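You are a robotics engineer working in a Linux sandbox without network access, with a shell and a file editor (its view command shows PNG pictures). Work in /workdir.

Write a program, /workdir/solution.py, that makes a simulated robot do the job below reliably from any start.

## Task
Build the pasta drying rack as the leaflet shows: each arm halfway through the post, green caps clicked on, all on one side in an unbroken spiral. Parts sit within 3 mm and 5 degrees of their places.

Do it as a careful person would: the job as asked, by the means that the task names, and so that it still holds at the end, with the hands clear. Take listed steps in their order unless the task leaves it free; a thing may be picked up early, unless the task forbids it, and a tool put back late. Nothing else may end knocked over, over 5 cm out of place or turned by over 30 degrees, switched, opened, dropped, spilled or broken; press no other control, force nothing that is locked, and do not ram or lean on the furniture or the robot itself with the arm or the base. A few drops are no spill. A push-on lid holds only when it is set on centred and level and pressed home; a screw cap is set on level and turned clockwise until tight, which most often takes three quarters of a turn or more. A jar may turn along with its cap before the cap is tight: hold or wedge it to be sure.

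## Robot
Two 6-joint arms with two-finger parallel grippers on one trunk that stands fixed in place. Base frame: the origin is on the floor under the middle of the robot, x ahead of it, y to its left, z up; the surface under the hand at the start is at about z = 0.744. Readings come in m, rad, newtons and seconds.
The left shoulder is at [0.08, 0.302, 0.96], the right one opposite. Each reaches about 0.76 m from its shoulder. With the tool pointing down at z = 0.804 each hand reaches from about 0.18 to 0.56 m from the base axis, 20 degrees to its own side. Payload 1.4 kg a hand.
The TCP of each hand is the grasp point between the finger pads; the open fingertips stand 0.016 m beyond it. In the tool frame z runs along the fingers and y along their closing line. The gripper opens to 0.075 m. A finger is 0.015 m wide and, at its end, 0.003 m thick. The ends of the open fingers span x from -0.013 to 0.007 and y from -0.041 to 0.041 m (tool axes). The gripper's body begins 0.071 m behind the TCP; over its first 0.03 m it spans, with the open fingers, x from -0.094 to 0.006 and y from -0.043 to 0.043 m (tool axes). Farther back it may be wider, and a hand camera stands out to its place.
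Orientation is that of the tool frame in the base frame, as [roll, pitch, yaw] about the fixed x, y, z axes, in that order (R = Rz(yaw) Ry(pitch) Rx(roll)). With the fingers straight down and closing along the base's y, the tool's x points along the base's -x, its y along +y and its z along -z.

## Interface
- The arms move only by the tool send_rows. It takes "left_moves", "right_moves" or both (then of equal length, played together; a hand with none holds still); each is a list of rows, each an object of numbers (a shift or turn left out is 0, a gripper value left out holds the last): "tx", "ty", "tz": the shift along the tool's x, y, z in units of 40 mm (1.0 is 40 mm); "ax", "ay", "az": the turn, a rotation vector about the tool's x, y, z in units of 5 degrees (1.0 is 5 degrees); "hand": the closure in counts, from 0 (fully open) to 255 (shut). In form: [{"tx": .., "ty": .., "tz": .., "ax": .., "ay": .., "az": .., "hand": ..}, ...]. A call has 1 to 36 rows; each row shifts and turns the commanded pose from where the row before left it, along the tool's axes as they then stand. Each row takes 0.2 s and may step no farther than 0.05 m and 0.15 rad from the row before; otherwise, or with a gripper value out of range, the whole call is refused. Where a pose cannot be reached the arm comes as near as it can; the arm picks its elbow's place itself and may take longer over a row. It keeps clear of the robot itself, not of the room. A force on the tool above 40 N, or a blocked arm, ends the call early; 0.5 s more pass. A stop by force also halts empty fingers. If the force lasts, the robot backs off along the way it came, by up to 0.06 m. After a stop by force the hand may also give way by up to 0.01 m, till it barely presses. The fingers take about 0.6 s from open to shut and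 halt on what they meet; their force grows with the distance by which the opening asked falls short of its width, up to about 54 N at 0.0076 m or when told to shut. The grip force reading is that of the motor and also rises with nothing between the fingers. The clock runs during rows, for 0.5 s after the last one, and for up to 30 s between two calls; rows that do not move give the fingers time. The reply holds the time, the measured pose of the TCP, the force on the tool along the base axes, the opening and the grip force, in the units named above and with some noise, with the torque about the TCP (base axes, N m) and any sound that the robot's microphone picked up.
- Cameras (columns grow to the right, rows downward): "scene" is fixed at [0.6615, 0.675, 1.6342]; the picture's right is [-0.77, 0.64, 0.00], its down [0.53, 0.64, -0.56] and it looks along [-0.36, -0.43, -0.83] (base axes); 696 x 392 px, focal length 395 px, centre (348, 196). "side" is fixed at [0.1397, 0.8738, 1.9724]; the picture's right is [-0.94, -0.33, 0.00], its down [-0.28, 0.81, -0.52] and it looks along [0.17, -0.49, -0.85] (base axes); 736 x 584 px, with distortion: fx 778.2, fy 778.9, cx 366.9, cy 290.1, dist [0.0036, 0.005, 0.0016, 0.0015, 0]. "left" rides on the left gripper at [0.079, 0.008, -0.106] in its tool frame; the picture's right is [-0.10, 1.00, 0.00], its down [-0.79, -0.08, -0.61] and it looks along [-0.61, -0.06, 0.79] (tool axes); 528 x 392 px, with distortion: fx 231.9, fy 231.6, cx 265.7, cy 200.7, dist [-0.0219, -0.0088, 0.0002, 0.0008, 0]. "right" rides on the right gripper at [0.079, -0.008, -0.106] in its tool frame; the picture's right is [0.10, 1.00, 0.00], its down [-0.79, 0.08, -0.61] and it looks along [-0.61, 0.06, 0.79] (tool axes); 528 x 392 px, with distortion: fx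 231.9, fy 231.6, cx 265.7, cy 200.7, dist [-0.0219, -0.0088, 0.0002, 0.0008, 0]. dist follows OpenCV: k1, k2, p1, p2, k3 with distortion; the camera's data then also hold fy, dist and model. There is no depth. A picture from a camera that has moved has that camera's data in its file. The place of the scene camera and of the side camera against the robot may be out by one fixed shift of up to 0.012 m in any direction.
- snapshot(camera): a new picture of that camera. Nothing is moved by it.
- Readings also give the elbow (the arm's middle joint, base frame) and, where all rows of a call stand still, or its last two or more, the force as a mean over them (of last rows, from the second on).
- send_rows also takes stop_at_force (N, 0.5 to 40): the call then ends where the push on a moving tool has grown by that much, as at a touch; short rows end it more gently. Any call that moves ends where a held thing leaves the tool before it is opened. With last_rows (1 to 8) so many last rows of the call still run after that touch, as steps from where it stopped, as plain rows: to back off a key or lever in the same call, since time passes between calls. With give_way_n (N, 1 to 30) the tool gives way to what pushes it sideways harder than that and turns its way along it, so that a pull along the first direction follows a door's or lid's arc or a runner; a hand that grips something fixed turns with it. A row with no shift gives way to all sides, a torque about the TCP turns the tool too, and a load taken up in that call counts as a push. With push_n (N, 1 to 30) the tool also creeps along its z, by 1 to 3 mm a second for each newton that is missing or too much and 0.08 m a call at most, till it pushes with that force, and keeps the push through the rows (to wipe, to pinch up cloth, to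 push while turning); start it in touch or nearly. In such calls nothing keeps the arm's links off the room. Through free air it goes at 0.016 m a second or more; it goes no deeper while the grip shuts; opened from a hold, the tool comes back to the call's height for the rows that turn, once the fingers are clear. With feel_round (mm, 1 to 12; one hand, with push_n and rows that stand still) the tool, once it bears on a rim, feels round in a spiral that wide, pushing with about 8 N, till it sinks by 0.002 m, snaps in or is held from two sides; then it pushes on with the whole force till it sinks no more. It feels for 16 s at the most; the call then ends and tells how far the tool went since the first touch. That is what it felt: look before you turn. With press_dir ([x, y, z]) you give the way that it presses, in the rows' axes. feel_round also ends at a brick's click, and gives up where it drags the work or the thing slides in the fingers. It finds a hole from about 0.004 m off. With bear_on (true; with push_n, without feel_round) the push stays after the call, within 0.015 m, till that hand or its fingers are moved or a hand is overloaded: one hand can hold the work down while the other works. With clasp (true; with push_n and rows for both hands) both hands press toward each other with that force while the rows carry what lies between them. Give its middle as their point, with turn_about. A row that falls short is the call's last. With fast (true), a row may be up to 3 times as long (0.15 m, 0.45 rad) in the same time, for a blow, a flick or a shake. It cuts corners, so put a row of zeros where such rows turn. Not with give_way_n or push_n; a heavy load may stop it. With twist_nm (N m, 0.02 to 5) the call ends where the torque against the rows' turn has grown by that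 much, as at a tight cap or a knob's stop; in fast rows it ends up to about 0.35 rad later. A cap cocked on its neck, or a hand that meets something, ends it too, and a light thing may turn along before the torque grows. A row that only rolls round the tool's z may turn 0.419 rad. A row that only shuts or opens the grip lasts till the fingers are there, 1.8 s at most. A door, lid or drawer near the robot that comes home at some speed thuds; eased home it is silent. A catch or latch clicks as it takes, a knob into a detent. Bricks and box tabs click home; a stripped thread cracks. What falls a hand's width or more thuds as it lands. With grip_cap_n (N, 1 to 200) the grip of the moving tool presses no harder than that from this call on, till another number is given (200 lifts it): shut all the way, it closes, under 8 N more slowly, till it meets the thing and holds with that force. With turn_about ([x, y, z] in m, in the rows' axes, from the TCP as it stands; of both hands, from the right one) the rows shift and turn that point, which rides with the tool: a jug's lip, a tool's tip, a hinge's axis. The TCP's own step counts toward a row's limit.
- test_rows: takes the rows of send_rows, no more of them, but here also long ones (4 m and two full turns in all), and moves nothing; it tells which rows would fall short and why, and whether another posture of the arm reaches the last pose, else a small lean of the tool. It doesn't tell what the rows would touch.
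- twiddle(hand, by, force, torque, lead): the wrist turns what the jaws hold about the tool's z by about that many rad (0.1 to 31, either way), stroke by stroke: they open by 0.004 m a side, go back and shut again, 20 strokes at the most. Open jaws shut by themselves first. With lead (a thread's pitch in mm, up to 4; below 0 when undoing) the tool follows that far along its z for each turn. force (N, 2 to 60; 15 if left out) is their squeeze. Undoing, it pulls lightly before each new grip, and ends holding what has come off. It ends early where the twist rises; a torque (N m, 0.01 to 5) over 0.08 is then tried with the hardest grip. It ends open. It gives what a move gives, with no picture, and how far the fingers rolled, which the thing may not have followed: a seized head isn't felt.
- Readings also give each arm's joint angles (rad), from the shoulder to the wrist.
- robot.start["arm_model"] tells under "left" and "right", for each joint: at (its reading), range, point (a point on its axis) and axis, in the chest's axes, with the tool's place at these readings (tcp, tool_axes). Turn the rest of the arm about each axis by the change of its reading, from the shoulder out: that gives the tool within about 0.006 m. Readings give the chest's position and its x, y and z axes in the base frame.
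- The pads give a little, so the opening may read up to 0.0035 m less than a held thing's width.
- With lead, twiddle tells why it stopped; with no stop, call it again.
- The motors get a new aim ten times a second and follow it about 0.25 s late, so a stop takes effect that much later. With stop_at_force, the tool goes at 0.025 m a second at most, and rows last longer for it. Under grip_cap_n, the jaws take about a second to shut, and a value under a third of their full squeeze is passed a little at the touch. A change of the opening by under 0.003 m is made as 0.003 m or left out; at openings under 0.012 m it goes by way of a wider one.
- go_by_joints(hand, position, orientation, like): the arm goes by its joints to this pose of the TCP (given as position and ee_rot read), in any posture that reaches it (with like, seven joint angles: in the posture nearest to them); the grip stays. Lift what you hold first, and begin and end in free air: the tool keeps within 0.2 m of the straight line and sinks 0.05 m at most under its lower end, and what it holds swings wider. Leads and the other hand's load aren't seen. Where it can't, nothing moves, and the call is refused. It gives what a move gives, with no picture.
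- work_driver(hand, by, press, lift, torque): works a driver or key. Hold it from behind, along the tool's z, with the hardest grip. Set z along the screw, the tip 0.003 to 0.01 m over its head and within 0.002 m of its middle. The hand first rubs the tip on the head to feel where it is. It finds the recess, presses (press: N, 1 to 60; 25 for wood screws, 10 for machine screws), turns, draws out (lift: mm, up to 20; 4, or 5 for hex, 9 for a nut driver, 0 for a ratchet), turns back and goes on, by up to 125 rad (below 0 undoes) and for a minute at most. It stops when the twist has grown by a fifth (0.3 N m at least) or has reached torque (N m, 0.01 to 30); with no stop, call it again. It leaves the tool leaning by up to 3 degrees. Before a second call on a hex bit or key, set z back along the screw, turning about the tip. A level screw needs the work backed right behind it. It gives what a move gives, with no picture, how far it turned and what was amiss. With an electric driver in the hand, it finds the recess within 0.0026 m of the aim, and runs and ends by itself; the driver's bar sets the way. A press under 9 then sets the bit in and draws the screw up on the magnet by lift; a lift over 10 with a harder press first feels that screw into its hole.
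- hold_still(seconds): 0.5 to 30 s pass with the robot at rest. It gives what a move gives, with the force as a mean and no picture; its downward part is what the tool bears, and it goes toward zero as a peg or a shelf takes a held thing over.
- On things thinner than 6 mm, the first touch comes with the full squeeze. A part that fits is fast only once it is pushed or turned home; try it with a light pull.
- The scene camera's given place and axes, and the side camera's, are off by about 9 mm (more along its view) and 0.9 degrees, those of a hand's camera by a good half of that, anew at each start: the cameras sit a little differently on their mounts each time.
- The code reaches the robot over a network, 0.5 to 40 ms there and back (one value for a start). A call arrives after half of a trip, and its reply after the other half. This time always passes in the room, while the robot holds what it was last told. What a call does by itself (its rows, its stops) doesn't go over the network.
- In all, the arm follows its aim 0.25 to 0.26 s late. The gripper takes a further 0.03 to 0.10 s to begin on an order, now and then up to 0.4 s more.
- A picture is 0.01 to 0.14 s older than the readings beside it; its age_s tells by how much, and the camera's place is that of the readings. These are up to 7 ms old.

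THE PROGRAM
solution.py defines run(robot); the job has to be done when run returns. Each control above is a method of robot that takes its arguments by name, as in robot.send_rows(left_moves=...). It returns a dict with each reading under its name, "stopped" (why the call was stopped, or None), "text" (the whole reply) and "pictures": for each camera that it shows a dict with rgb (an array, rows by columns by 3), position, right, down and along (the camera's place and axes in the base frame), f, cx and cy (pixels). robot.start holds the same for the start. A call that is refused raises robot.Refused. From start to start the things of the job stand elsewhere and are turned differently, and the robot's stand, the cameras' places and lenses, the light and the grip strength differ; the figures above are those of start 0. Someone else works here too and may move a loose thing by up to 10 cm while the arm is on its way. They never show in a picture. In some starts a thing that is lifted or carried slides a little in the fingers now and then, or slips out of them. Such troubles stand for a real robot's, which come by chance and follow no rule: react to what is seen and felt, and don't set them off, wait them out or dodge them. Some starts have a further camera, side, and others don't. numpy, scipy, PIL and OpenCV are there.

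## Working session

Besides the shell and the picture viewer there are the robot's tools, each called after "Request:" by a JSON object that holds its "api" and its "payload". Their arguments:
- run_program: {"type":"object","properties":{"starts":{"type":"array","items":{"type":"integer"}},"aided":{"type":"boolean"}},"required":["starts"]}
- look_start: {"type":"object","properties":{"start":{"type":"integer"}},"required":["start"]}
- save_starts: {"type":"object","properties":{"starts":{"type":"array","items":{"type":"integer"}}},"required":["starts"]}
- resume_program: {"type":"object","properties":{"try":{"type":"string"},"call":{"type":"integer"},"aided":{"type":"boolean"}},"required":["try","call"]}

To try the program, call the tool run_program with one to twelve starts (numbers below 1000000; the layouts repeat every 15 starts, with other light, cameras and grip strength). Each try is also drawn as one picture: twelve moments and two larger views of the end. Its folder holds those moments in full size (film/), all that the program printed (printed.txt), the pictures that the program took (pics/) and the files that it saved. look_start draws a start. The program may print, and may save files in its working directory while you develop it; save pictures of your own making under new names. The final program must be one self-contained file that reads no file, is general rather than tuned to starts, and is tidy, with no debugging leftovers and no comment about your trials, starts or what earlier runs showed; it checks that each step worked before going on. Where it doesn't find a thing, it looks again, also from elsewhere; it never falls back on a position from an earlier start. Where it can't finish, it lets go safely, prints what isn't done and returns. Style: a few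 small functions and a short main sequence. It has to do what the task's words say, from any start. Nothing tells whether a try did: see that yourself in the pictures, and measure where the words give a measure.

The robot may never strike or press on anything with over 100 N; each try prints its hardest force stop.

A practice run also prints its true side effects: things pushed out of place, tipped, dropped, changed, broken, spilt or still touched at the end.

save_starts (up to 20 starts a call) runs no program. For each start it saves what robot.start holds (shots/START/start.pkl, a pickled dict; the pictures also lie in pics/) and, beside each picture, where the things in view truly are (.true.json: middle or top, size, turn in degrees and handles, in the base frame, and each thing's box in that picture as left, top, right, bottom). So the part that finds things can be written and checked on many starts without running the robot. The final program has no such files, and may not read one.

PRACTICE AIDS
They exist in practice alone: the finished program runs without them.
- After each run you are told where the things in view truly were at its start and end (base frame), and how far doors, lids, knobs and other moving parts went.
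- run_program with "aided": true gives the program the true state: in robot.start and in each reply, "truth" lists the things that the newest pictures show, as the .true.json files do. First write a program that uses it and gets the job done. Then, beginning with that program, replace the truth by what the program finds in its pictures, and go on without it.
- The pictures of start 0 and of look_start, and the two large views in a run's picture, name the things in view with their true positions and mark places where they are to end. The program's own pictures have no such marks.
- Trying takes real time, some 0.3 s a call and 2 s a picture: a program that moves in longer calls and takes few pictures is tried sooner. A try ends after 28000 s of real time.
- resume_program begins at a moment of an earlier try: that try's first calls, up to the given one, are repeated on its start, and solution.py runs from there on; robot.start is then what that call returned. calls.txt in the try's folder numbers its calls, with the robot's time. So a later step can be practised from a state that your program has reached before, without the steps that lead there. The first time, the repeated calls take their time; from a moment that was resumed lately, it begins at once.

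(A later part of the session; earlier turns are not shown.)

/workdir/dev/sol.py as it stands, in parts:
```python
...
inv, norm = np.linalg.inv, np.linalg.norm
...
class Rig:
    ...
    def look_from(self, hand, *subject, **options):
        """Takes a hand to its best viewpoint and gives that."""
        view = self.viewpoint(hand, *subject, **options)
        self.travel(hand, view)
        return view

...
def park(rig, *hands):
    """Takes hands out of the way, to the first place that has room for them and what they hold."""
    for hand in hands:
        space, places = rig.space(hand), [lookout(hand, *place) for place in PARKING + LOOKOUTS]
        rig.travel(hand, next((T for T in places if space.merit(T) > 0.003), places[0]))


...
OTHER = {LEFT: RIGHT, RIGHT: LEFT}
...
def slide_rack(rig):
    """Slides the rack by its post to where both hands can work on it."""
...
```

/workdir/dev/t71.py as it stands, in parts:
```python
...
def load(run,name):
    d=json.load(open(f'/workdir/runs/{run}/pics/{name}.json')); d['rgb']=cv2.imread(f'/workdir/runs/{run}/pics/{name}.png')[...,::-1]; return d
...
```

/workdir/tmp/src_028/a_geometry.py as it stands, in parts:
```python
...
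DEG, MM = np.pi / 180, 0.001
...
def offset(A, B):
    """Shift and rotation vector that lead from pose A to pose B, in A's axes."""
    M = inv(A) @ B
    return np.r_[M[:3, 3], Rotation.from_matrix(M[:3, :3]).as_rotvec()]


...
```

```bash
cd /workdir && sed -n 1,275p src/k_arms.py
```

```text
# ---------------------------------------------------------------- holding arms, turning the rack

HEAD, TAIL = -1, 1
CAP_SEAT = ARM_END - CAP_HALF
TURNING_FORCE, POST_ROCKS = 4.0, 1.3 * DEG


def end_grasps(world, arm, end):
    """Grasps of one end of an arm, with their costs."""
    flip = pose(turn=np.pi * X * (end == TAIL))
    along = CAP_SEAT if end == HEAD or world.on(arm) else ARM_TIP - 12
    top = from_the_top(world[arm] @ flip)
    return [((abs(roll) + 2 * abs(pitch - 55)) * 3e-5, flip @ rod_grasp(-along, pitch, top + roll))
            for pitch in range(25, 101, 15) for roll in range(-105, 106, 15)]


def holding_merit(space, T):
    return space.merit(T, backed(T))


def hold_end(rig, hand, arm, end, grasp=None):
    world, space = rig.world, rig.space(hand, width=OPENING)
    if grasp is None:
        grasp = best_of(end_grasps(world, arm, end), lambda grasp: holding_merit(space, world[arm] @ grasp),
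                        "hold " + arm, 0.011)
    name = world.on(arm)[0] if end == TAIL and world.on(arm) else arm
    take_hold(rig, hand, name, inv(world[name]) @ world[arm] @ grasp)


def off_centre(world, arm):
    """How far an arm has gone beyond the middle of its hole."""
    return offset(world["post"] @ world.frames[arm].seat[1], world[arm])[2]


def slide_arm(rig, hand, camera):
    """Slides the held arm to near the middle of its hole. Friction rocks the post, so it is led a little downhill."""
    world, arm = rig.world, rig.held(hand)
    level = unit(world[arm][:3, 2] * (X + Y))

    def slide(way):
        goal, axis = off_centre(world, arm) + way, unit(level - np.sign(way) * POST_ROCKS * Z)
        middle = (world["post"] @ world.frames[arm].seat[1])[:3, 3]
        motion = pose(middle + goal * axis, np.cross(world[arm][:3, 2], axis)) @ pose(-world[arm][:3, 3])
        rig.glide(hand, motion @ world[hand], speed=0.05, push=TOUCHING)
        rig.check(camera, ["post", arm], 2)
        LOG('  thread', round(goal / MM), offset(world["post"] @ world.frames[arm].seat[1], world[arm]) / spread(1, 1))  # DEV
        return abs(off_centre(world, arm) - goal) < 0.01

    for _ in range(10):
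        way = np.clip(-off_centre(world, arm), -0.031, 0.031)
        if abs(way) < 0.006:
            return
        if not slide(way):
            slide(-0.01 * np.sign(way))
    raise Setback(arm + " is stuck in the post")


def watch(rig, hand, arm):
    """The camera with which to watch a hand slide an arm: that of the other hand, if it can get a view."""
    world, home = rig.world, pose(-off_centre(rig.world, arm) * rig.world[arm][:3, 2]) @ rig.world[hand]
    with contextlib.suppress(NoWay):
        rig.look_from(OTHER[hand], arm, [-0.07 * Z, 0.135 * Z], distances=(0.25, 0.3), pitches=(20, 35, 50),
                      reserved=rig.space(hand).swept(backed(world[hand]), home, backed(home)))
        return OTHER[hand]
    LOG('  best', 'NO VIEW ' + arm, (0, 0))  # DEV
    return hand


def centre_and_let_go(rig, hand, arm, moved):
    """Slides the arm that a hand has hold of to the middle of its hole."""
    world, camera = rig.world, watch(rig, hand, arm)
    rig.check(camera, [arm, "post"], moved)
    world.attach(arm, hand)
    slide_arm(rig, hand, camera)
    for attempt in range(6):
        LOG('  centre', round(off_centre(world, arm) / MM, 1))  # DEV
        if abs(off_centre(world, arm)) < (0.7 + 0.1 * attempt) * MM:
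            break
        rig.settle(hand, pose(-off_centre(world, arm) * world[arm][:3, 2]) @ world[hand], world[arm], (4, 4, 0.5))
        rig.check(camera, [arm, "post"])
    let_go(rig, hand)
    rig.check(camera, [arm, "post"])
    LOG('  centre end', round(off_centre(world, arm) / MM, 1))  # DEV


def centre_arm(rig, arm):
    """Takes a threaded arm by the handiest end and centres it."""
    ways = sorted(itertools.product(HANDS, (HEAD, TAIL)),
                  key=lambda way: norm(apply(rig.world[arm], way[1] * 0.13 * Z) - FOOT[way[0]][:3, 3]))
    for hand, end in ways:
        with contextlib.suppress(NoWay):
            hold_end(rig, hand, arm, end)
            break
    else:
        raise NoWay("no way to hold " + arm)
    centre_and_let_go(rig, hand, arm, moved=1)
    park(rig, *HANDS)


def plan_stroke(rig, turn):
    """The most of a turn that can be done at once: its angle, the arm, the left hand's end and both grasps."""
    world, count = rig.world, int(abs(turn) / (10 * DEG)) + 1
    stages = [move_rack(world.copy(), 0, turn * i / count) for i in range(count + 1)]
    spaces = {hand: [later_space(rig, hand, stage) for stage in stages] for hand in HANDS}

    def share(hand, arm, grasp):
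        merits = (holding_merit(space, stage[arm] @ grasp) for space, stage in zip(spaces[hand], stages))
        return (len(list(itertools.takewhile(lambda merit: merit > 0.01, merits))) - 1) / count

    def start(arm, end):
        return np.sign(turn) * wrap(heading(end * world[arm][:3, 2]) - np.pi / 2)

    strokes, ideal = [], -min(abs(turn) / 2, 40 * DEG)
    levers = sorted(itertools.product(world.on("post"), (HEAD, TAIL)), key=lambda lever: abs(start(*lever) - ideal))
    for arm, end in levers[:3]:
        most = min(1, (75 * DEG - start(arm, end)) / abs(turn))
        with contextlib.suppress(NoWay):
            grasps = {hand: best_of(end_grasps(world, arm, end * SIDE[hand]), functools.partial(share, hand, arm),
                                    "turn the rack", most) for hand in HANDS}
            strokes.append((turn * min(most, *(share(hand, arm, grasps[hand]) for hand in HANDS)), arm, end, grasps))
            if strokes[-1][0] == turn:
                break
    if not strokes:
        raise NoWay("no way to turn the rack")
    return max(strokes, key=lambda stroke: abs(stroke[0]))


def swing(rig, turn, force):
    """Both hands, on the ends of an arm, go round the post and push along their way; gives how far they got."""
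    world, paths, pushes = rig.world, {}, {}
    before = np.array([apply(world[hand], PINCH / 2) for hand in HANDS])
    post, rows = world["post"][:3, 3], int(abs(turn) / (3.5 * DEG)) + 2
    motions = [pose(post, turn * (i + 1) / rows * Z) @ pose(-post) for i in range(rows)]
    for hand, pinch in zip(HANDS, before):
        path = rig.limbs[hand].line([motion @ world[hand] for motion in motions])
        paths[hand] = [piece[-1] for piece in np.split(path, rows)]
        pushes[hand] = pinch, force * np.cross(Z, unit((pinch - post) * (X + Y)))
    try:
        rig.follow(paths, pushes)
    finally:
        after = np.array([apply(world[hand], PINCH / 2) for hand in HANDS])
        turned = wrap(heading(after[0] - after[1]) - heading(before[0] - before[1]))
        move_rack(world, np.mean(after - before, axis=0), turned)
    LOG('  swing', round(turn / DEG, 1), round(turned / DEG, 1), np.mean(after - before, axis=0) / MM)  # DEV
    return turned


def turn_rack(rig, k, direction):
    """Turns the rack, with a hand on each end of an arm, until hole k points this way."""
    world = rig.world
    for tolerance in (4, 10, 10, 12, 12):
        turn = wrap(direction - hole_heading(world["post"], k))
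        LOG('turn', round(turn / DEG))  # DEV
        if abs(turn) < tolerance * DEG:
            return
        stroke, arm, end, grasps = plan_stroke(rig, turn)
        park(rig, RIGHT)
        for hand in HANDS:
            hold_end(rig, hand, arm, end * SIDE[hand], grasps[hand])
        slack = 3 * DEG * np.sign(stroke)
        left = stroke + slack
        for force in TURNING_FORCE * np.array([1, 1.3, 1.6]):
            if left / slack > 1:
                left -= swing(rig, left, force * np.sign(stroke))
        swing(rig, -slack, 0)
        let_go(rig, LEFT)
        centre_and_let_go(rig, RIGHT, arm, moved=5)
        park(rig, LEFT)
    raise Setback("the rack did not turn")


def facing(rig, k, window, directions, plan):
    """Makes a plan for work at hole k; the rack is turned if the hole points badly or the work keeps failing."""
    if not rig.threaded:
        return plan()
    now = hole_heading(rig.world["post"], k) / DEG
    if not window[0] < now < window[1]:
        turn_rack(rig, k, directions[0] * DEG)
    elif rig.setbacks > 3:
        turn_rack(rig, k, max(directions, key=lambda direction: abs(direction - now)) * DEG)
    for direction in directions[1:]:
        with contextlib.suppress(NoWay):
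            return plan()
        turn_rack(rig, k, direction * DEG)
    return plan()


# ---------------------------------------------------------------- threading arms

TIP = pose(ARM_TIP * MM * Z)
THROUGH = ARM_TIP + POST_RADIUS
PLAY_IN_HOLE = spread((0.4, 0.4, 100), (1, 1, 1000))
ROLLS = sorted(range(-105, 106, 15), key=abs)
ARM_HOLDS = [(abs(pitch - 65) * 1e-4 + (along + CAP_SEAT) * 2e-4, (along, pitch))
             for along in (-CAP_SEAT, -62) for pitch in range(40, 101, 5)]
MAKESHIFT_HOLDS = (LEFT, 120), (RIGHT, -CAP_SEAT), (RIGHT, -62), (LEFT, 0), (RIGHT, 0), (RIGHT, 120), (LEFT, -CAP_SEAT)
BY_THE_TIP = pose(turn=np.pi * X) @ rod_grasp(-120, 55, 0), rod_grasp(120, 120, 0)
BY_THE_MIDDLE = pose(turn=np.pi * X) @ rod_grasp(0, 80, 0), rod_grasp(0, 90, 0)


def in_hole(k, depth, roll):
    return hole(k) @ pose((depth - THROUGH) * MM * Z, roll * DEG * Z)


def upright_roll(world, arm):
    """The roll in its hole with which the hand that holds an arm is right above it."""
    return -heading((inv(world[arm]) @ world[RIGHT])[:3, 2]) / DEG


def threading_poses(world, arm, k, roll):
    poses = [tool_for(world, RIGHT, arm, world["post"] @ in_hole(k, depth, roll)) for depth in (-25, 70, THROUGH)]
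    return poses + [backed(poses[-1])]


def threading_merit(world, room, arm, k, grasp):
    later = holding(world, RIGHT, arm, grasp)
    run_up = room.above_ground(apply(world["post"] @ in_hole(k, -25, 0), ARM.points))
    return min(run_up, max(room.merit(*threading_poses(later, arm, k, roll)) for roll in ROLLS))


def first_hole(world):
    """The rack cannot be turned until it has an arm, so that goes into the lowest hole that points a handy way."""
    return next((k for k in (0, 1) if hole_heading(world["post"], k) > 33 * DEG), 2)


def first_arm_merit(rig, quarter):
    """How much room the first arm would have, with the post in this quarter of its socket."""
    world = move_rack(rig.world.copy(), np.r_[rig.spot, 0] - rig.world["base"][:3, 3], 0)
    stand_post(world, quarter)
    room, k = later_space(rig, RIGHT, world), first_hole(world)
    return max(threading_merit(world, room, ARMS[0], k, rod_grasp(-CAP_SEAT, pitch, 0)) for pitch in (50, 65, 80))


def threading_grasp(rig, arm, k):
    merit = functools.partial(threading_merit, rig.world, later_space(rig, RIGHT, rig.world), arm, k)
    return best_of([(cost / 2, rod_grasp(*hold, 0)) for cost, hold in ARM_HOLDS], merit, "thread " + arm)


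def plan_arm(rig, k):
    """The hand, the loose arm and the grasp for hole k; arms that lie in the rack's way come first."""
    world = rig.world
    loose = sorted(at_hand(world, [arm for arm in ARMS if arm not in rig.threaded.values()]),
                   key=lambda arm: (arm in world.on("arm rest"), norm(world[arm][:2, 3] - rig.spot)))
    for arm in loose:
        if arm in world.on("table") and norm(apply(inv(world["base"]) @ world[arm], ARM.points), axis=1).min() < 0.15:
            with contextlib.suppress(NoWay):
                return best_hold(rig, k, [arm])
    return best_hold(rig, k, loose)


def best_hold(rig, k, loose):
    """The hand, the one of these arms and the grasp that suit hole k best; if need be, the grasp is changed later."""
    world, spaces = rig.world, {hand: later_space(rig, hand, rig.world) for hand in HANDS}
    later_merit = functools.cache(lambda *hold: threading_merit(world, spaces[RIGHT], loose[0], k, rod_grasp(*hold, 0)))

    def grasp(arm, along, pitch, roll=0):
        low = apply(inv(world["table"]) @ world[arm], along * MM * Z)[2] < 0.014
        return rod_grasp(along, pitch, from_the_top(world[arm]) + roll, PINCH * (1.4 if low else 0.5))

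    def merit_now(option):
        return 2 * picking_merit(spaces[option[0]], world[option[1]] @ grasp(*option[1:]))

    options = [(cost + 0.001 * i, (RIGHT, arm, *hold)) for i, arm in enumerate(loose) for cost, hold in ARM_HOLDS]
    try:
        option = best_of(options, lambda option: min(merit_now(option), later_merit(*option[2:])), "take an arm", 0.016)
    except NoWay:
        threading_grasp(rig, loose[0], k)
        options = [(0.002 * (i + j) + (abs(pitch - 80) + 3 * abs(roll)) * 1e-4, (hand, arm, along, pitch, roll))
                   for i, arm in enumerate(loose) for j, (hand, along) in enumerate(MAKESHIFT_HOLDS)
                   for pitch in range(40, 141, 10) for roll in range(-60, 61, 12)]
        option = best_of(options, merit_now, "take an arm", 0.016)
    return option[0], option[1], grasp(*option[1:])


def regrip_arm(rig, arm, k):
```

```bash
cd /workdir && cat > dev/t100.py <<'E'
import glob,re,numpy as np,pickle
R=[]
num=lambda s:[np.array(x.split(),float) for x in re.findall(r'\[([^\],]*)\]',s)]
for f in sorted(glob.glob('/workdir/runs/*/out.txt')):
    cur=None
    for l in open(f):
        if l.startswith('  best put on'): cur=dict(f=f[14:-8],dabs=[],sq=[],click=False,see=[]); R.append(cur)
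        elif l.startswith(('STEP','SETBACK')):
            if cur is not None and l.startswith('SETBACK'): cur['sb']=l[:90]
            cur=None
        elif cur is not None:
            if l.startswith('   see#'): last=int(re.match(r'   see#(\d+)',l)[1]); cur['see'].append(last)
            if l.startswith('   dab'): cur['dabs'].append(num(l)); cur['n']=last
            if l.startswith('  squeeze'): cur['sq'].append((int(l.split()[1]),num(l)[0]))
            if 'snap' in l: cur['click']=True
R=[r for r in R if r['sq'] and r['dabs'] and len(r['dabs'][-1])==4]
pickle.dump(R,open('/workdir/tmp/press.pkl','wb'))
np.set_printoptions(precision=1,suppress=True,linewidth=200)
print(len(R),sum(r['click'] for r in R),np.bincount([len(r['dabs']) for r in R]))
ok=[r for r in R if r['click']]
for i,n in enumerate(['before','touch','blind','reached']):
    a=np.array([r['dabs'][-1][i][:3] for r in ok]); print(n,'lat',np.percentile(np.linalg.norm(a[:,:2],axis=1),[50,90,99,100]),'z',np.percentile(a[:,2],[0,1,5,25,50,95,100]))
a=np.array([r['sq'][0][1] for r in ok]); print('sq6 lat',np.percentile(np.linalg.norm(a[:,:2],axis=1),[50,90,99,100]),'depth',143-np.percentile(a[:,2],[0,1,5,25,50,95,100]))
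print(np.unique([r['sq'][-1][0] for r in ok],return_counts=True))
for r in R:
    if not r['click']: print(r['f'],r['dabs'][-1],r['sq'],r.get('sb'))
miss=np.array([d[3][:3] for r in R for d in r['dabs'][:-1]]); print(len(miss)); print(np.sort(miss[:,2]))
E
python3 dev/t100.py
```

```text
419 418 [  0 410   6   0   0   1   1   0   0   1]
before lat [0.6 0.9 1.4 3.6] z [-4.9 -4.6 -3.9 -3.3 -3.  -2.2  1.6]
touch lat [0.8 1.7 2.7 3.6] z [-1.3 -0.2  0.7  1.8  2.4  3.4  4.1]
blind lat [0.7 1.5 2.2 3.7] z [ 5.4  8.7  9.3 10.2 10.6 11.7 12.5]
reached lat [0.8 1.8 4.  5.7] z [ 6.   7.4  8.8  9.7 10.6 11.8 13.9]
sq6 lat [2.3 3.6 5.1 7.4] depth [19.7 18.  17.5 16.5 16.  14.4  9.8]
(array([18, 24]), array([403,  15]))
022_start27 [array([ 0.6, -0.2, -2.8]), array([ 1.1, -0.6,  2.5]), array([-0.5,  1.7, 11.1]), array([-1.3,  1.6, 11.5, -0.4, -1.1,  0.3])] [(6, array([ -6.8,   7.4, 110.7])), (12, array([ 5.3, 11.7, 66.8])), (18, array([26.2, 12.6, 28.5]))] SETBACK the right arm did not get where it was sent ['mount_cap', 'press_cap', 'squeeze', 
23
[-4.4 -3.2 -3.  -2.6 -1.8 -1.  -0.9 -0.7 -0.2  0.1  0.1  0.2  0.6  0.8  1.1  1.4  1.5  2.3  2.7  3.   3.1  7.2 12.1]
```

```bash
cd /workdir && python3 - <<'E'
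import json,numpy as np,glob
np.set_printoptions(precision=1,suppress=True)
def tcp(n):
    d=json.load(open(glob.glob(f'runs/042_start64513/pics/{n}_*.json')[0]))
    R=np.array([d['right'],d['down'],d['along']]).T
    Rm=np.array([[-0.10,1,0],[-0.79,-0.08,-0.61],[-0.61,-0.06,0.79]]).T
    Rt=R@np.linalg.inv(Rm)
    return (np.array(d['position'])-Rt@[0.079,0.008,-0.106])*1e3,Rt
for seq in ((1075,1080,1085),(885,890,894),(936,941,949)):
    P=[tcp(n)[0] for n in seq]; print(seq,P[0],np.diff(P,axis=0),np.linalg.norm(np.diff(P,axis=0),axis=1),tcp(seq[1])[1][:,2],tcp(seq[1])[1][:,0])
E
cat > tmp/two.py <<'E'
import sys,cv2,numpy as np,glob
run=sys.argv[1]; ims=[]
for n in sys.argv[2:]:
    f=glob.glob(f'/workdir/runs/{run}/pics/{n}_*.png')[0]
    im=cv2.imread(f)[0:240,140:400]
    im=np.clip(255*(im/255.)**0.6,0,255).astype(np.uint8)
    im=cv2.resize(im,None,fx=3,fy=3,interpolation=cv2.INTER_CUBIC); cv2.putText(im,n,(3,14),0,.5,(0,255,255),1); ims.append(im)
cv2.imwrite('/workdir/tmp/a.png',np.hstack(ims))
E
python3 tmp/two.py 042_start64513 1080 1085
```

```text
(1075, 1080, 1085) [497.5 367.4 986.4] [[-10.  -20.5  -0.8]
 [ -0.8 -10.2  -0.4]] [22.8 10.2] [ 0.5 -0.8 -0.2] [-0.8 -0.6  0.2]
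(885, 890, 894) [ 412.9  359.5 1033.3] [[  5.5 -25.2  -0.2]
 [  5.5 -12.6  -1.5]] [25.8 13.9] [ 0.6 -0.8 -0.2] [-0.6 -0.6  0.6]
(936, 941, 949) [ 501.8  368.2 1010.8] [[ -9.  -27.9  -2.8]
 [ -2.4 -17.2  -0.5]] [29.5 17.4] [ 0.5 -0.8 -0.3] [-0.7 -0.6  0.3]
```

View /workdir/tmp/a.png

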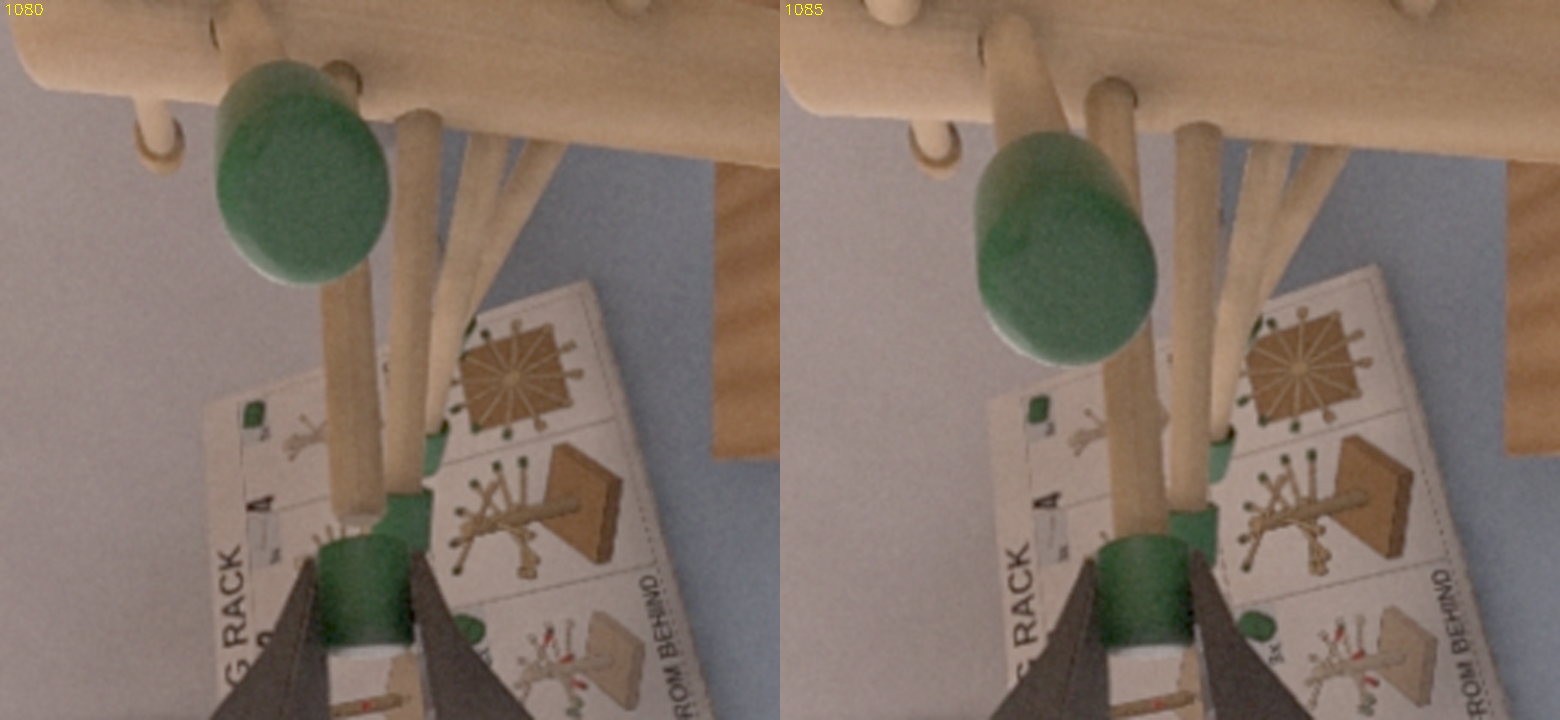

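```bash
cd /workdir && cat > dev/t101.py <<'E'
import glob,re,numpy as np
num=lambda s:[np.array(x.split(),float) for x in re.findall(r'\[([^\],]*)\]',s)]
np.set_printoptions(precision=1,suppress=True,linewidth=200)
for kind in ('thread','seat','put on'):
    R=[]
    for f in sorted(glob.glob('/workdir/runs/0[2-9]*/out.txt')):
        cur=None
        for l in open(f):
            if re.match('  best (thread|seat|put on)',l):
                cur=None
                if l.startswith('  best '+kind): cur=dict(f=f[14:-8],dabs=[],sb=''); R.append(cur)
            elif l.startswith(('STEP','SETBACK')):
                if cur is not None and l.startswith('SETBACK'): cur['sb']=l[:70].strip()
                cur=None
            elif cur is not None and l.startswith('   dab'): cur['dabs'].append(num(l))
    R=[r for r in R if r['dabs']]
    print(kind,len(R),np.bincount([len(r['dabs']) for r in R]))
    print(' ok low',np.sort([r['dabs'][-1][3][2] for r in R if not r['sb']])[:25])
    print(' miss high',np.sort([d[3][2] for r in R for d in r['dabs'][:-1]])[-25:])
    for r in R:
        if r['sb']: print('  ',r['f'],len(r['dabs']),r['dabs'][-1][2],r['dabs'][-1][3][:3],r['sb'])
E
python3 dev/t101.py; ls runs/042_start63012/pics | grep png | sort -n | tail -62 | tr '\n' ' '
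```

```text
thread 498 [  0 460  26   4   1   1   0   1   0   0   0   0   5]
 ok low [ 7.   8.4  9.   9.1  9.4  9.4  9.7  9.8  9.8  9.8 10.1 10.1 10.2 10.2 10.3 10.5 10.6 10.6 10.6 10.7 10.7 10.7 10.8 10.8 10.8]
 miss high [ 0.6  0.7  0.8  0.9  1.2  1.2  1.5  1.5  1.8  2.1  2.1  2.1  2.3  2.3  2.4  2.4  2.7  2.7  3.1  3.3  3.5 10.8 11.5 12.3 13.9]
   020_start7 1 [-1.3  0.4 11.9] [-1.3  0.4 12.7] SETBACK arm 1 slipped out of the right hand ['mount_arm', 'pick', 'wit
   022_start18 1 [ 1.6  0.  12. ] [ 0.1 -0.7 11.2] SETBACK arm 2 is stuck on its way through the post ['mount_arm', 'thre
   022_start34 1 [-2.8 -0.6 13.3] [ 0.6  0.3 12.9] SETBACK arm 0 is stuck on its way through the post ['mount_first_arm',
   022_start34 1 [-3.3  0.6 14.5] [-2.3  1.  14. ] SETBACK arm 2 is stuck on its way through the post ['mount_arm', 'thre
   022_start34 1 [-1.2  0.3 12.2] [-1.2  1.1 12.6] SETBACK arm 2 is stuck on its way through the post ['mount_arm', 'thre
   022_start55 1 [-3.4  0.3 13. ] [-1.6 -0.1 13.4] SETBACK arm 1 is stuck on its way through the post ['mount_arm', 'thre
   022_start80 1 [-2.8 -2.7 12.9] [-1.7 -1.2 12.8] SETBACK arm 3 is stuck on its way through the post ['mount_arm', 'thre
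   022_start80 1 [-2.4 -0.7 11.6] [-2.  -0.4 11.2] SETBACK arm 3 is stuck on its way through the post ['mount_arm', 'thre
   023_start6004 7 [2.1 2.1 7.6] [2.  2.2 7. ] SETBACK Setback('arm 0 is stuck in the mouth of its hole') ['mount_fir
   023_start6004 12 [12.2  7.6 -4.2] [ 1.2  3.2 -4.1] SETBACK Setback('arm 0 and post did not go together') ['mount_first_ar
   023_start6004 12 [ 9.2  8.3 -4.5] [ 1.6  3.5 -5. ] SETBACK Setback('arm 0 and post did not go together') ['mount_first_ar
   023_start6004 12 [ 8.8  2.7 -0.9] [ 0.3  2.6 -1.7] SETBACK Setback('arm 2 and post did not go together') ['mount_first_ar
   023_start6004 12 [ 8.5 -0.2 -0.8] [ 0.4  1.2 -3.4] SETBACK Setback('arm 2 and post did not go together') ['mount_first_ar
   023_start6004 12 [ 0.2  1.6 10.1] [-2.2 -0.4 -5.9] SETBACK Setback('arm 0 and post did not go together') ['mount_first_ar
   026_start41011 1 [ 2.7 -2.5  1.5] [  2.2  -3.4 -10.2] SETBACK Setback('arm 2 and post did not go together') ['mount_arm', 't
   026_start42002 5 [-1.4 -0.4 12.2] [ 5.  -0.2 13.9] SETBACK Setback('arm 0 is stuck in the mouth of its hole') ['mount_fir
   026_start43008 1 [-1.3 -0.3 11.4] [-0.8 -0.8 10.9] SETBACK Setback('arm 3 is stuck in the post') ['mount_arm', 'thread_ar
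   029_start617 3 [-0.7 -2.2  8.1] [-0.5 -2.1  3.7] SETBACK Setback('arm 0 is stuck in the mouth of its hole') ['mount_fir
   029_start617 1 [-1.1 -0.5 12.3] [ 0.9 -0.6 11.9] SETBACK Setback('arm 0 is stuck in the post') ['mount_first_arm', 'mou
   030_start617 1 [-0.9  0.7 12.3] [ 0.6  0.5 12.2] SETBACK Setback('arm 0 is stuck in the post') ['mount_first_arm', 'mou
   038_start1701 2 [-3.   0.8 12. ] [-1.4  0.5 12.2] SETBACK Setback('arm 3 is stuck in the post') ['mount_arm', 'thread_ar
   041_start3247 1 [-1.7  0.7 11.6] [-1.4  0.5 11.4] SETBACK Setback('arm 3 did not go into its hole') ['mount_arm', 'threa
   041_start3247 1 [-2.3 -0.2 11.9] [-1.8 -0.1 12. ] SETBACK Setback('arm 3 did not go into its hole') ['mount_arm', 'threa
seat 106 [ 0 91  6  5  1  2  0  0  0  0  0  0  1]
 ok low [4.  5.  6.1 6.1 7.  7.1 7.2 7.3 7.7 7.7 7.8 7.9 8.5 8.7 8.8 9.1 9.2 9.3 9.5 9.5 9.5 9.6 9.6 9.7 9.8]
 miss high [-2.3 -2.3 -2.2 -2.2 -2.2 -2.2 -2.2 -2.2 -2.1 -2.1 -2.1 -2.  -2.  -2.  -2.  -1.9 -1.9 -1.8 -1.7 -1.6 -1.5 -1.2 -1.1 -0.7 -0.5]
   024_start10 1 [-1.1 -2.3  9.4] [-0.3 -0.4  9.9] SETBACK no way to x
   024_start12 4 [-10.3  -9.8  20.3] [ 0.4 -1.3 20.6] SETBACK no way to x
   024_start2 1 [ 0.9 -6.5 16.4] [-2.1 -0.1 17.1] SETBACK no way to x
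   025_start101 12 [-13.   -2.4  -2.2] [-13.5  -1.9  -2.5] SETBACK Setback('post and base did not go together') ['mount_post', 's
   039_start916 1 [-0.9 -4.1 12.4] [-1.  -0.7 16. ] SETBACK Setback('the post did not go home') ['mount_post', 'seat_post'
put on 419 [  0 410   6   0   0   1   1   0   0   1]
 ok low [6.  6.4 6.9 7.3 7.4 7.6 7.8 7.8 7.8 7.9 8.1 8.1 8.5 8.5 8.5 8.6 8.6 8.6 8.6 8.7 8.7 8.8 8.8 8.8 8.8]
 miss high [-4.4 -3.2 -3.  -2.6 -1.8 -1.  -0.9 -0.7 -0.2  0.1  0.1  0.2  0.6  0.8  1.1  1.4  1.5  2.3  2.7  3.   3.1  7.2 12.1]
   020_start2 1 [ 0.1  0.6 10.3] [ 1.1  0.2 10.8] SETBACK the left arm cannot reach that far ['mount_cap', 'press_cap',
   022_start27 1 [-0.5  1.7 11.1] [-1.3  1.6 11.5] SETBACK the right arm did not get where it was sent ['mount_cap', 'pre
   026_start45005 2 [-0.4  1.2 10. ] [-1.1 -0.  10.2] SETBACK Setback('the left arm did not get where it was sent') ['mount_
   026_start46011 6 [ 2.5 -0.9  9.2] [ 5.4 -1.8  9.4] SETBACK Setback('the left arm did not get where it was sent') ['mount_
   026_start47002 1 [-1.1 -0.5 11. ] [-0.6 -0.9 10.8] SETBACK Setback('the left arm did not get where it was sent') ['mount_
1087_right.png 1097_left.png 1100_left.png 1104_left.png 1108_left.png 1114_left.png 1117_left.png 1128_right.png 1132_right.png 1137_left.png 1138_right.png 1142_left.png 1147_left.png 1156_left.png 1159_left.png 1164_left.png 1168_left.png 1171_left.png 1174_left.png 1178_right.png 1181_right.png 1186_scene.png 1191_right.png 1194_right.png 1200_left.png 1203_left.png 1207_left.png 1213_left.png 1216_left.png 1220_left.png 1226_scene.png 1227_side.png 1228_left.png 1229_right.png 1232_left.png 1235_left.png 1239_right.png 1242_right.png 1245_scene.png 1250_right.png 1253_right.png 1258_left.png 1262_left.png 1268_right.png 1271_right.png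 1276_left.png 1279_left.png 1285_left.png 1289_left.png 1295_left.png 1298_left.png 1303_left.png 1308_left.png 1314_scene.png 1315_side.png 1316_left.png 1317_right.png 1320_left.png 1323_left.png 1327_right.png 1330_right.png 1333_scene.png 
```

```bash
cd /workdir && cat > dev/sheet2.py <<'E'
"""sheet2.py RUN cols scale n n n..."""
import sys,glob,cv2,numpy as np,os
run,cols,sc=sys.argv[1],int(sys.argv[2]),float(sys.argv[3]); ims=[]
for n in sys.argv[4:]:
    f=glob.glob(f'/workdir/runs/{run}/pics/{int(n):03d}_*.png')[0]
    im=cv2.resize(cv2.imread(f),(int(528*sc),int(392*sc)),interpolation=cv2.INTER_AREA); cv2.putText(im,os.path.basename(f)[:-4],(3,14),0,.5,(0,255,255),1); ims.append(im)
while len(ims)%cols: ims.append(ims[0]*0)
cv2.imwrite('/workdir/tmp/a.png',np.vstack([np.hstack(ims[i:i+cols]) for i in range(0,len(ims),cols)]))
E
python3 dev/sheet2.py 042_start63012 4 0.8 1194 1200 1203 1207 1213 1216 1220 1253 1258 1262 1285 1289 1295 1298 1303 1308
```

```text
(no output)
```

View /workdir/tmp/a.png

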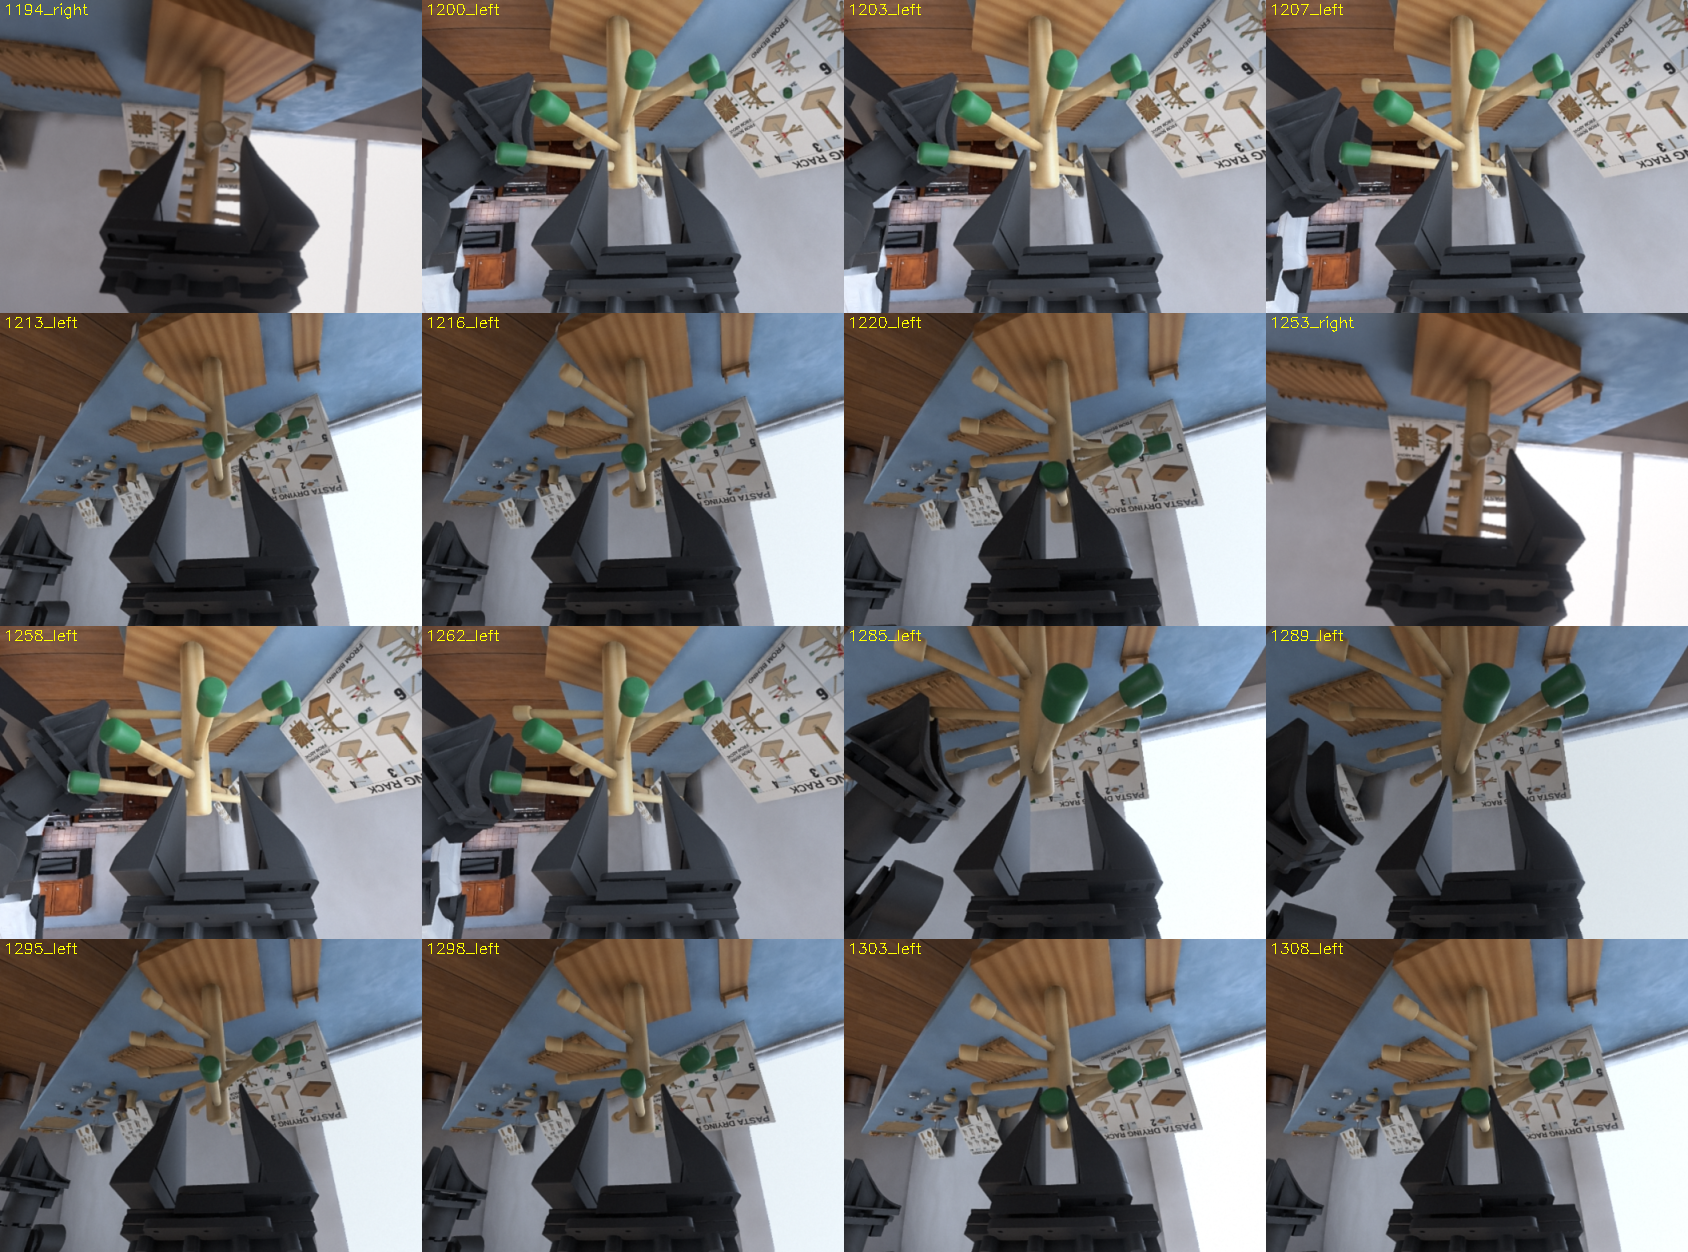

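```bash
cd /workdir && grep -c "NO VIEW" runs/0[3-9]*/out.txt | grep -v ":0"; ls runs/042_start76509/pics | grep "png" | sort -n | awk -F_ '$1>780 && $1<1260' | sed 's/.png//; s/_left/L/; s/_right/R/; s/_scene/S/; s/_side/D/' | tr '\n' ' '
```

```text
runs/030_start617/out.txt:1
runs/030_start620/out.txt:1
runs/030_start700/out.txt:1
runs/030_start703/out.txt:2
runs/030_start705/out.txt:2
runs/030_start708/out.txt:2
runs/030_start709/out.txt:2
runs/030_start718/out.txt:3
runs/031_start812/out.txt:3
runs/031_start816/out.txt:2
runs/031_start818/out.txt:1
runs/031_start819/out.txt:2
runs/031_start823/out.txt:2
runs/031_start824/out.txt:1
runs/031_start838/out.txt:2
783L 787L 788S 791L 794L 797L 800L 804L 809R 812R 819R 822L 827L 831L 838L 841L 842S 848S 849D 850L 851R 854R 857L 861L 865L 871L 874L 875S 878L 881L 884L 887L 891L 896R 899R 906R 909L 913L 918L 925L 928L 929S 932L 935L 938L 941L 945L 951L 954L 962R 965R 969L 970R 974L 982L 991L 994L 998L 1001L 1005L 1009L 1015L 1018L 1027R 1030R 1035L 1036R 1040L 1045L 1054L 1057L 1063L 1068L 1072L 1078L 1081L 1089R 1092R 1101L 1104L 1107L 1111L 1117L 1122S 1123D 1124L 1125R 1128L 1131L 1134L 1139L 1142L 1150R 1153R 1158L 1159R 1163L 1169L 1180L 1184L 1187L 1192L 1196L 1200L 1204L 1207L 1211R 1214R 1217S 1221L 1224L 1230R 1234R 1238R 1244R 1247R 1253L 1257L 
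```

```bash
cd /workdir && python3 dev/sheet2.py 042_start76509 4 0.8 831 838 841 842 849 874 875 1111 1117 1122 1128 1139
```

```text
(no output)
```

View /workdir/tmp/a.png

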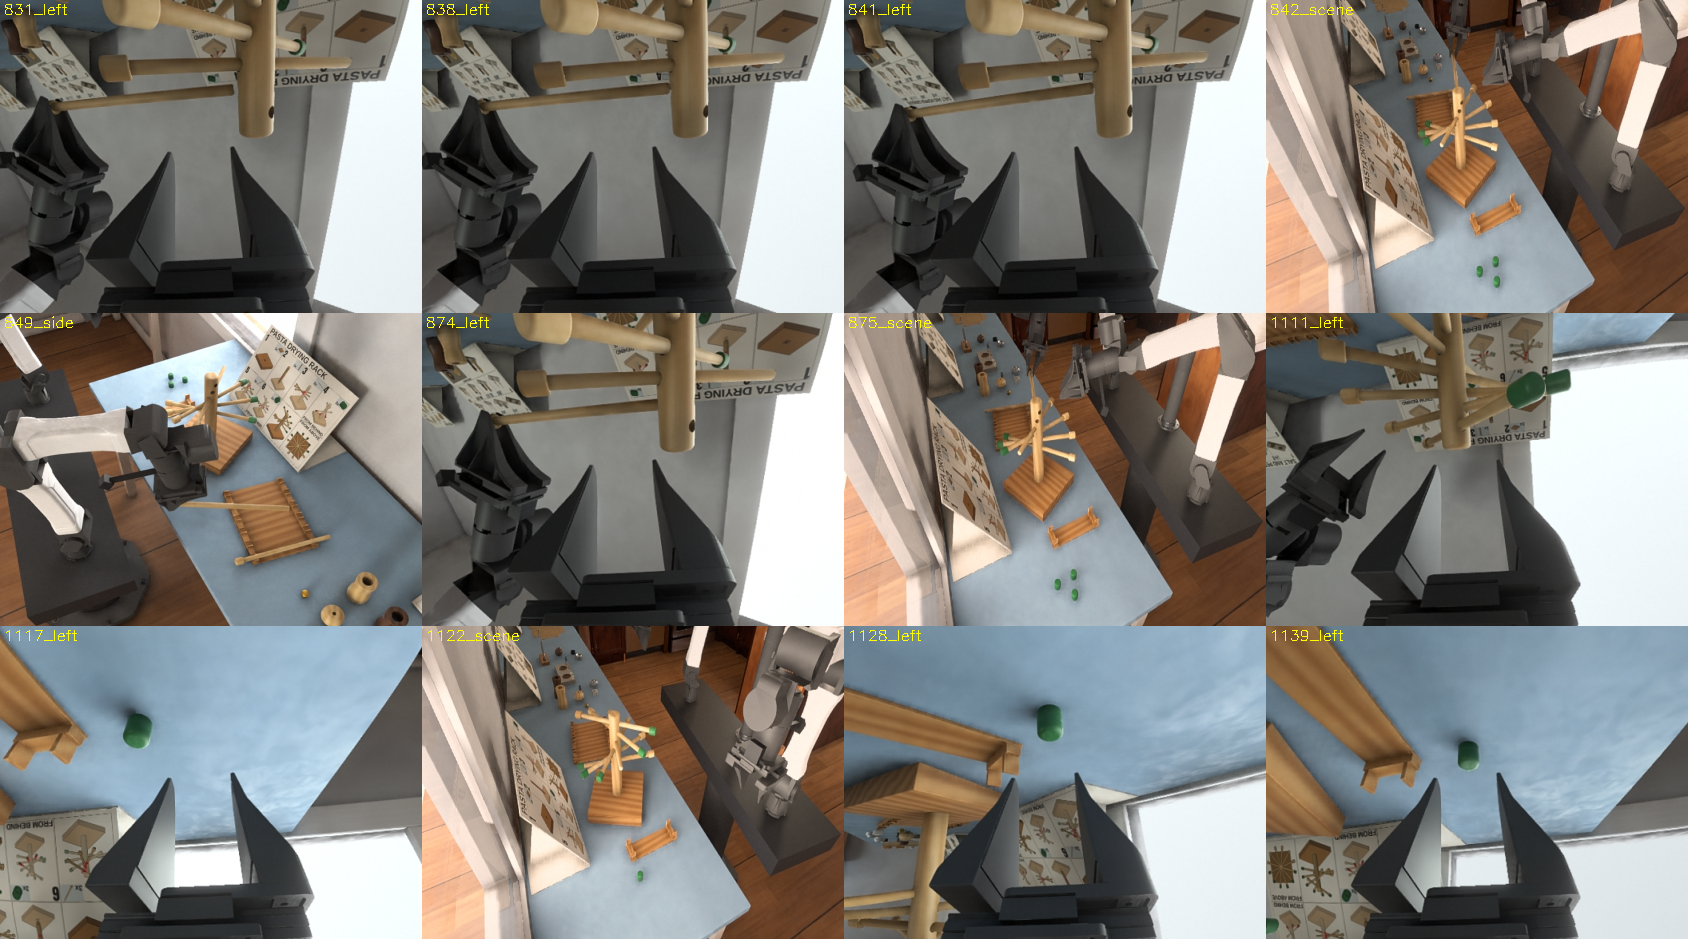

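```bash
cd /workdir && dev/e <<'E'
sub('i','if reached[2] > 3.5 * MM and','if reached[2] > max(0.65 * depth, 3.5) * MM and')
sub('k','''    with contextlib.suppress(NoWay):
        rig.look_from(OTHER[hand], arm, [-0.07 * Z, 0.135 * Z], distances=(0.25, 0.3), pitches=(20, 35, 50),''','''    free = -np.sign(offset(world[arm], world[hand])[2]) * Z
    with contextlib.suppress(NoWay):
        rig.look_from(OTHER[hand], arm, [-0.07 * free, 0.135 * free], distances=(0.25, 0.3), pitches=(20, 35, 50),''')
sub('m','''        slide_rack(rig)
    park(rig, *HANDS)''','''        with contextlib.suppress(NoWay):
            slide_rack(rig)
    park(rig, *HANDS)''')
E
cat dev/cfg_miss.py dev/cfg_drop.py; grep -n "^def offset" -A5 src/a_geometry.py; cat dev/log.sh dev/all.sh
```

```text
import numpy as np
LAST=8
def setup(G,rig,spy,S):
    globals().update({k:v for k,v in G.items() if k[:2]!='__'})
    feel0=G['feel_in']; check0=Rig.check; side=1 if S%2 else -1; todo=['miss','drop',None,'miss'] if S%4<2 else ['miss',None,'drop']; blind=[0]
    def check(self,*a,**k):
        if blind[0]: blind[0]-=1; return
        return check0(self,*a,**k)
    def feel(rig,hand,target,entry,tip,depth,force,views=()):
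        mode=todo.pop(0) if todo and target=='post' else None
        if not mode: return feel0(rig,hand,target,entry,tip,depth,force,views)
        w=rig.world; name=rig.held(hand)
        for v in views: rig.travel(LEFT,v); rig.check(LEFT,[name,target],1)
        tool=lambda d:tool_for(w,hand,name,w[target]@entry@pose(d*MM*Z)@inv(tip))
        shift=inv(w['base'])@pose(side*(.02 if mode=='miss' else .027)*np.cross(w[name][:3,2],Z))@w['base']; w.relabel('base',shift); print('INJECT',mode,side)
        rig.limbs[hand].refuge=tool(-25); rig.glide(hand,tool(-25)); rig.glide(hand,tool(11),push=TOUCHING)
        if mode=='miss': blind[0]=1; return
        rig.glide(hand,tool(145),push=TOUCHING); let_go(rig,hand); w.relabel('base',inv(shift)); rig.lose(name); raise Setback('injected drop')
    Rig.check=check; G['feel_in']=feel
import numpy as np
LAST=11
def setup(G,rig,spy,S):
    globals().update({k:v for k,v in G.items() if k[:2]!='__'})
    rng=np.random.default_rng(S); send0=Rig.send; pick0=G['pick']; plan={}; left={'post':S%2,'arm':2,'cap':3}
    def send(self,rows):
        for h in list(plan):
            n=self.held(h)
            if n and h in rows and len(rows[h])>3:
                plan[h]-=1
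                if plan[h]==0:
                    del plan[h]; r=rows[h]; i=min(int(rng.uniform(.3,1)*len(r)),14); r[:]=(r+[{}]*3)[:i+3]
                    for k in range(i,len(r)): r[k]=dict(r[k],hand=255*(1-(self.limbs[h].width+.008)/.075))
                    r+=[{'hand':255}]*3; print('DROP',n,'at',i)
        send0(self,rows)
    def pick(rig,hand,name,grasp):
        k=name.split()[0]
        if left[k] and rng.random()<.7: left[k]-=1; plan[hand]=1 if rng.random()<.5 else 2
        pick0(rig,hand,name,grasp)
    Rig.send=send; G['pick']=pick
45:def offset(A, B):
46-    """Shift and rotation vector that lead from pose A to pose B, in A's axes."""
47-    M = inv(A) @ B
48-    return np.r_[M[:3, 3], Rotation.from_matrix(M[:3, :3]).as_rotvec()]
49-
50-
#!/bin/bash
# log.sh RUN FROMSTEP [all]
f=/workdir/runs/$1/out.txt
if [ "$3" = all ]; then sed -n "/STEP $2 /,\$p" $f | grep -v '^  File\|^    [a-z]\|\^\^' | cut -c1-230
else sed -n "/STEP $2 /,\$p" $f | grep -v '^  File\|^    [a-z]\|\^\^\|settle' | awk '!/^    #/ || /!!|STOP/' | cut -c1-230; fi
#!/bin/bash
cd /workdir/dev; export OPENBLAS_NUM_THREADS=1
timeout 570 python3 mock.py "${1:-[0,30,1,31,2,32,3,18,4,19,5,35,80,6,21]}" > ../tmp/o1 2>&1 &
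timeout 570 python3 mock.py "${2:-[81,7,8,9,10,25,40,11,12,13,28,118,14,29]}" > ../tmp/o2 2>&1; wait; cat ../tmp/o1 ../tmp/o2 | cut -c1-260
```

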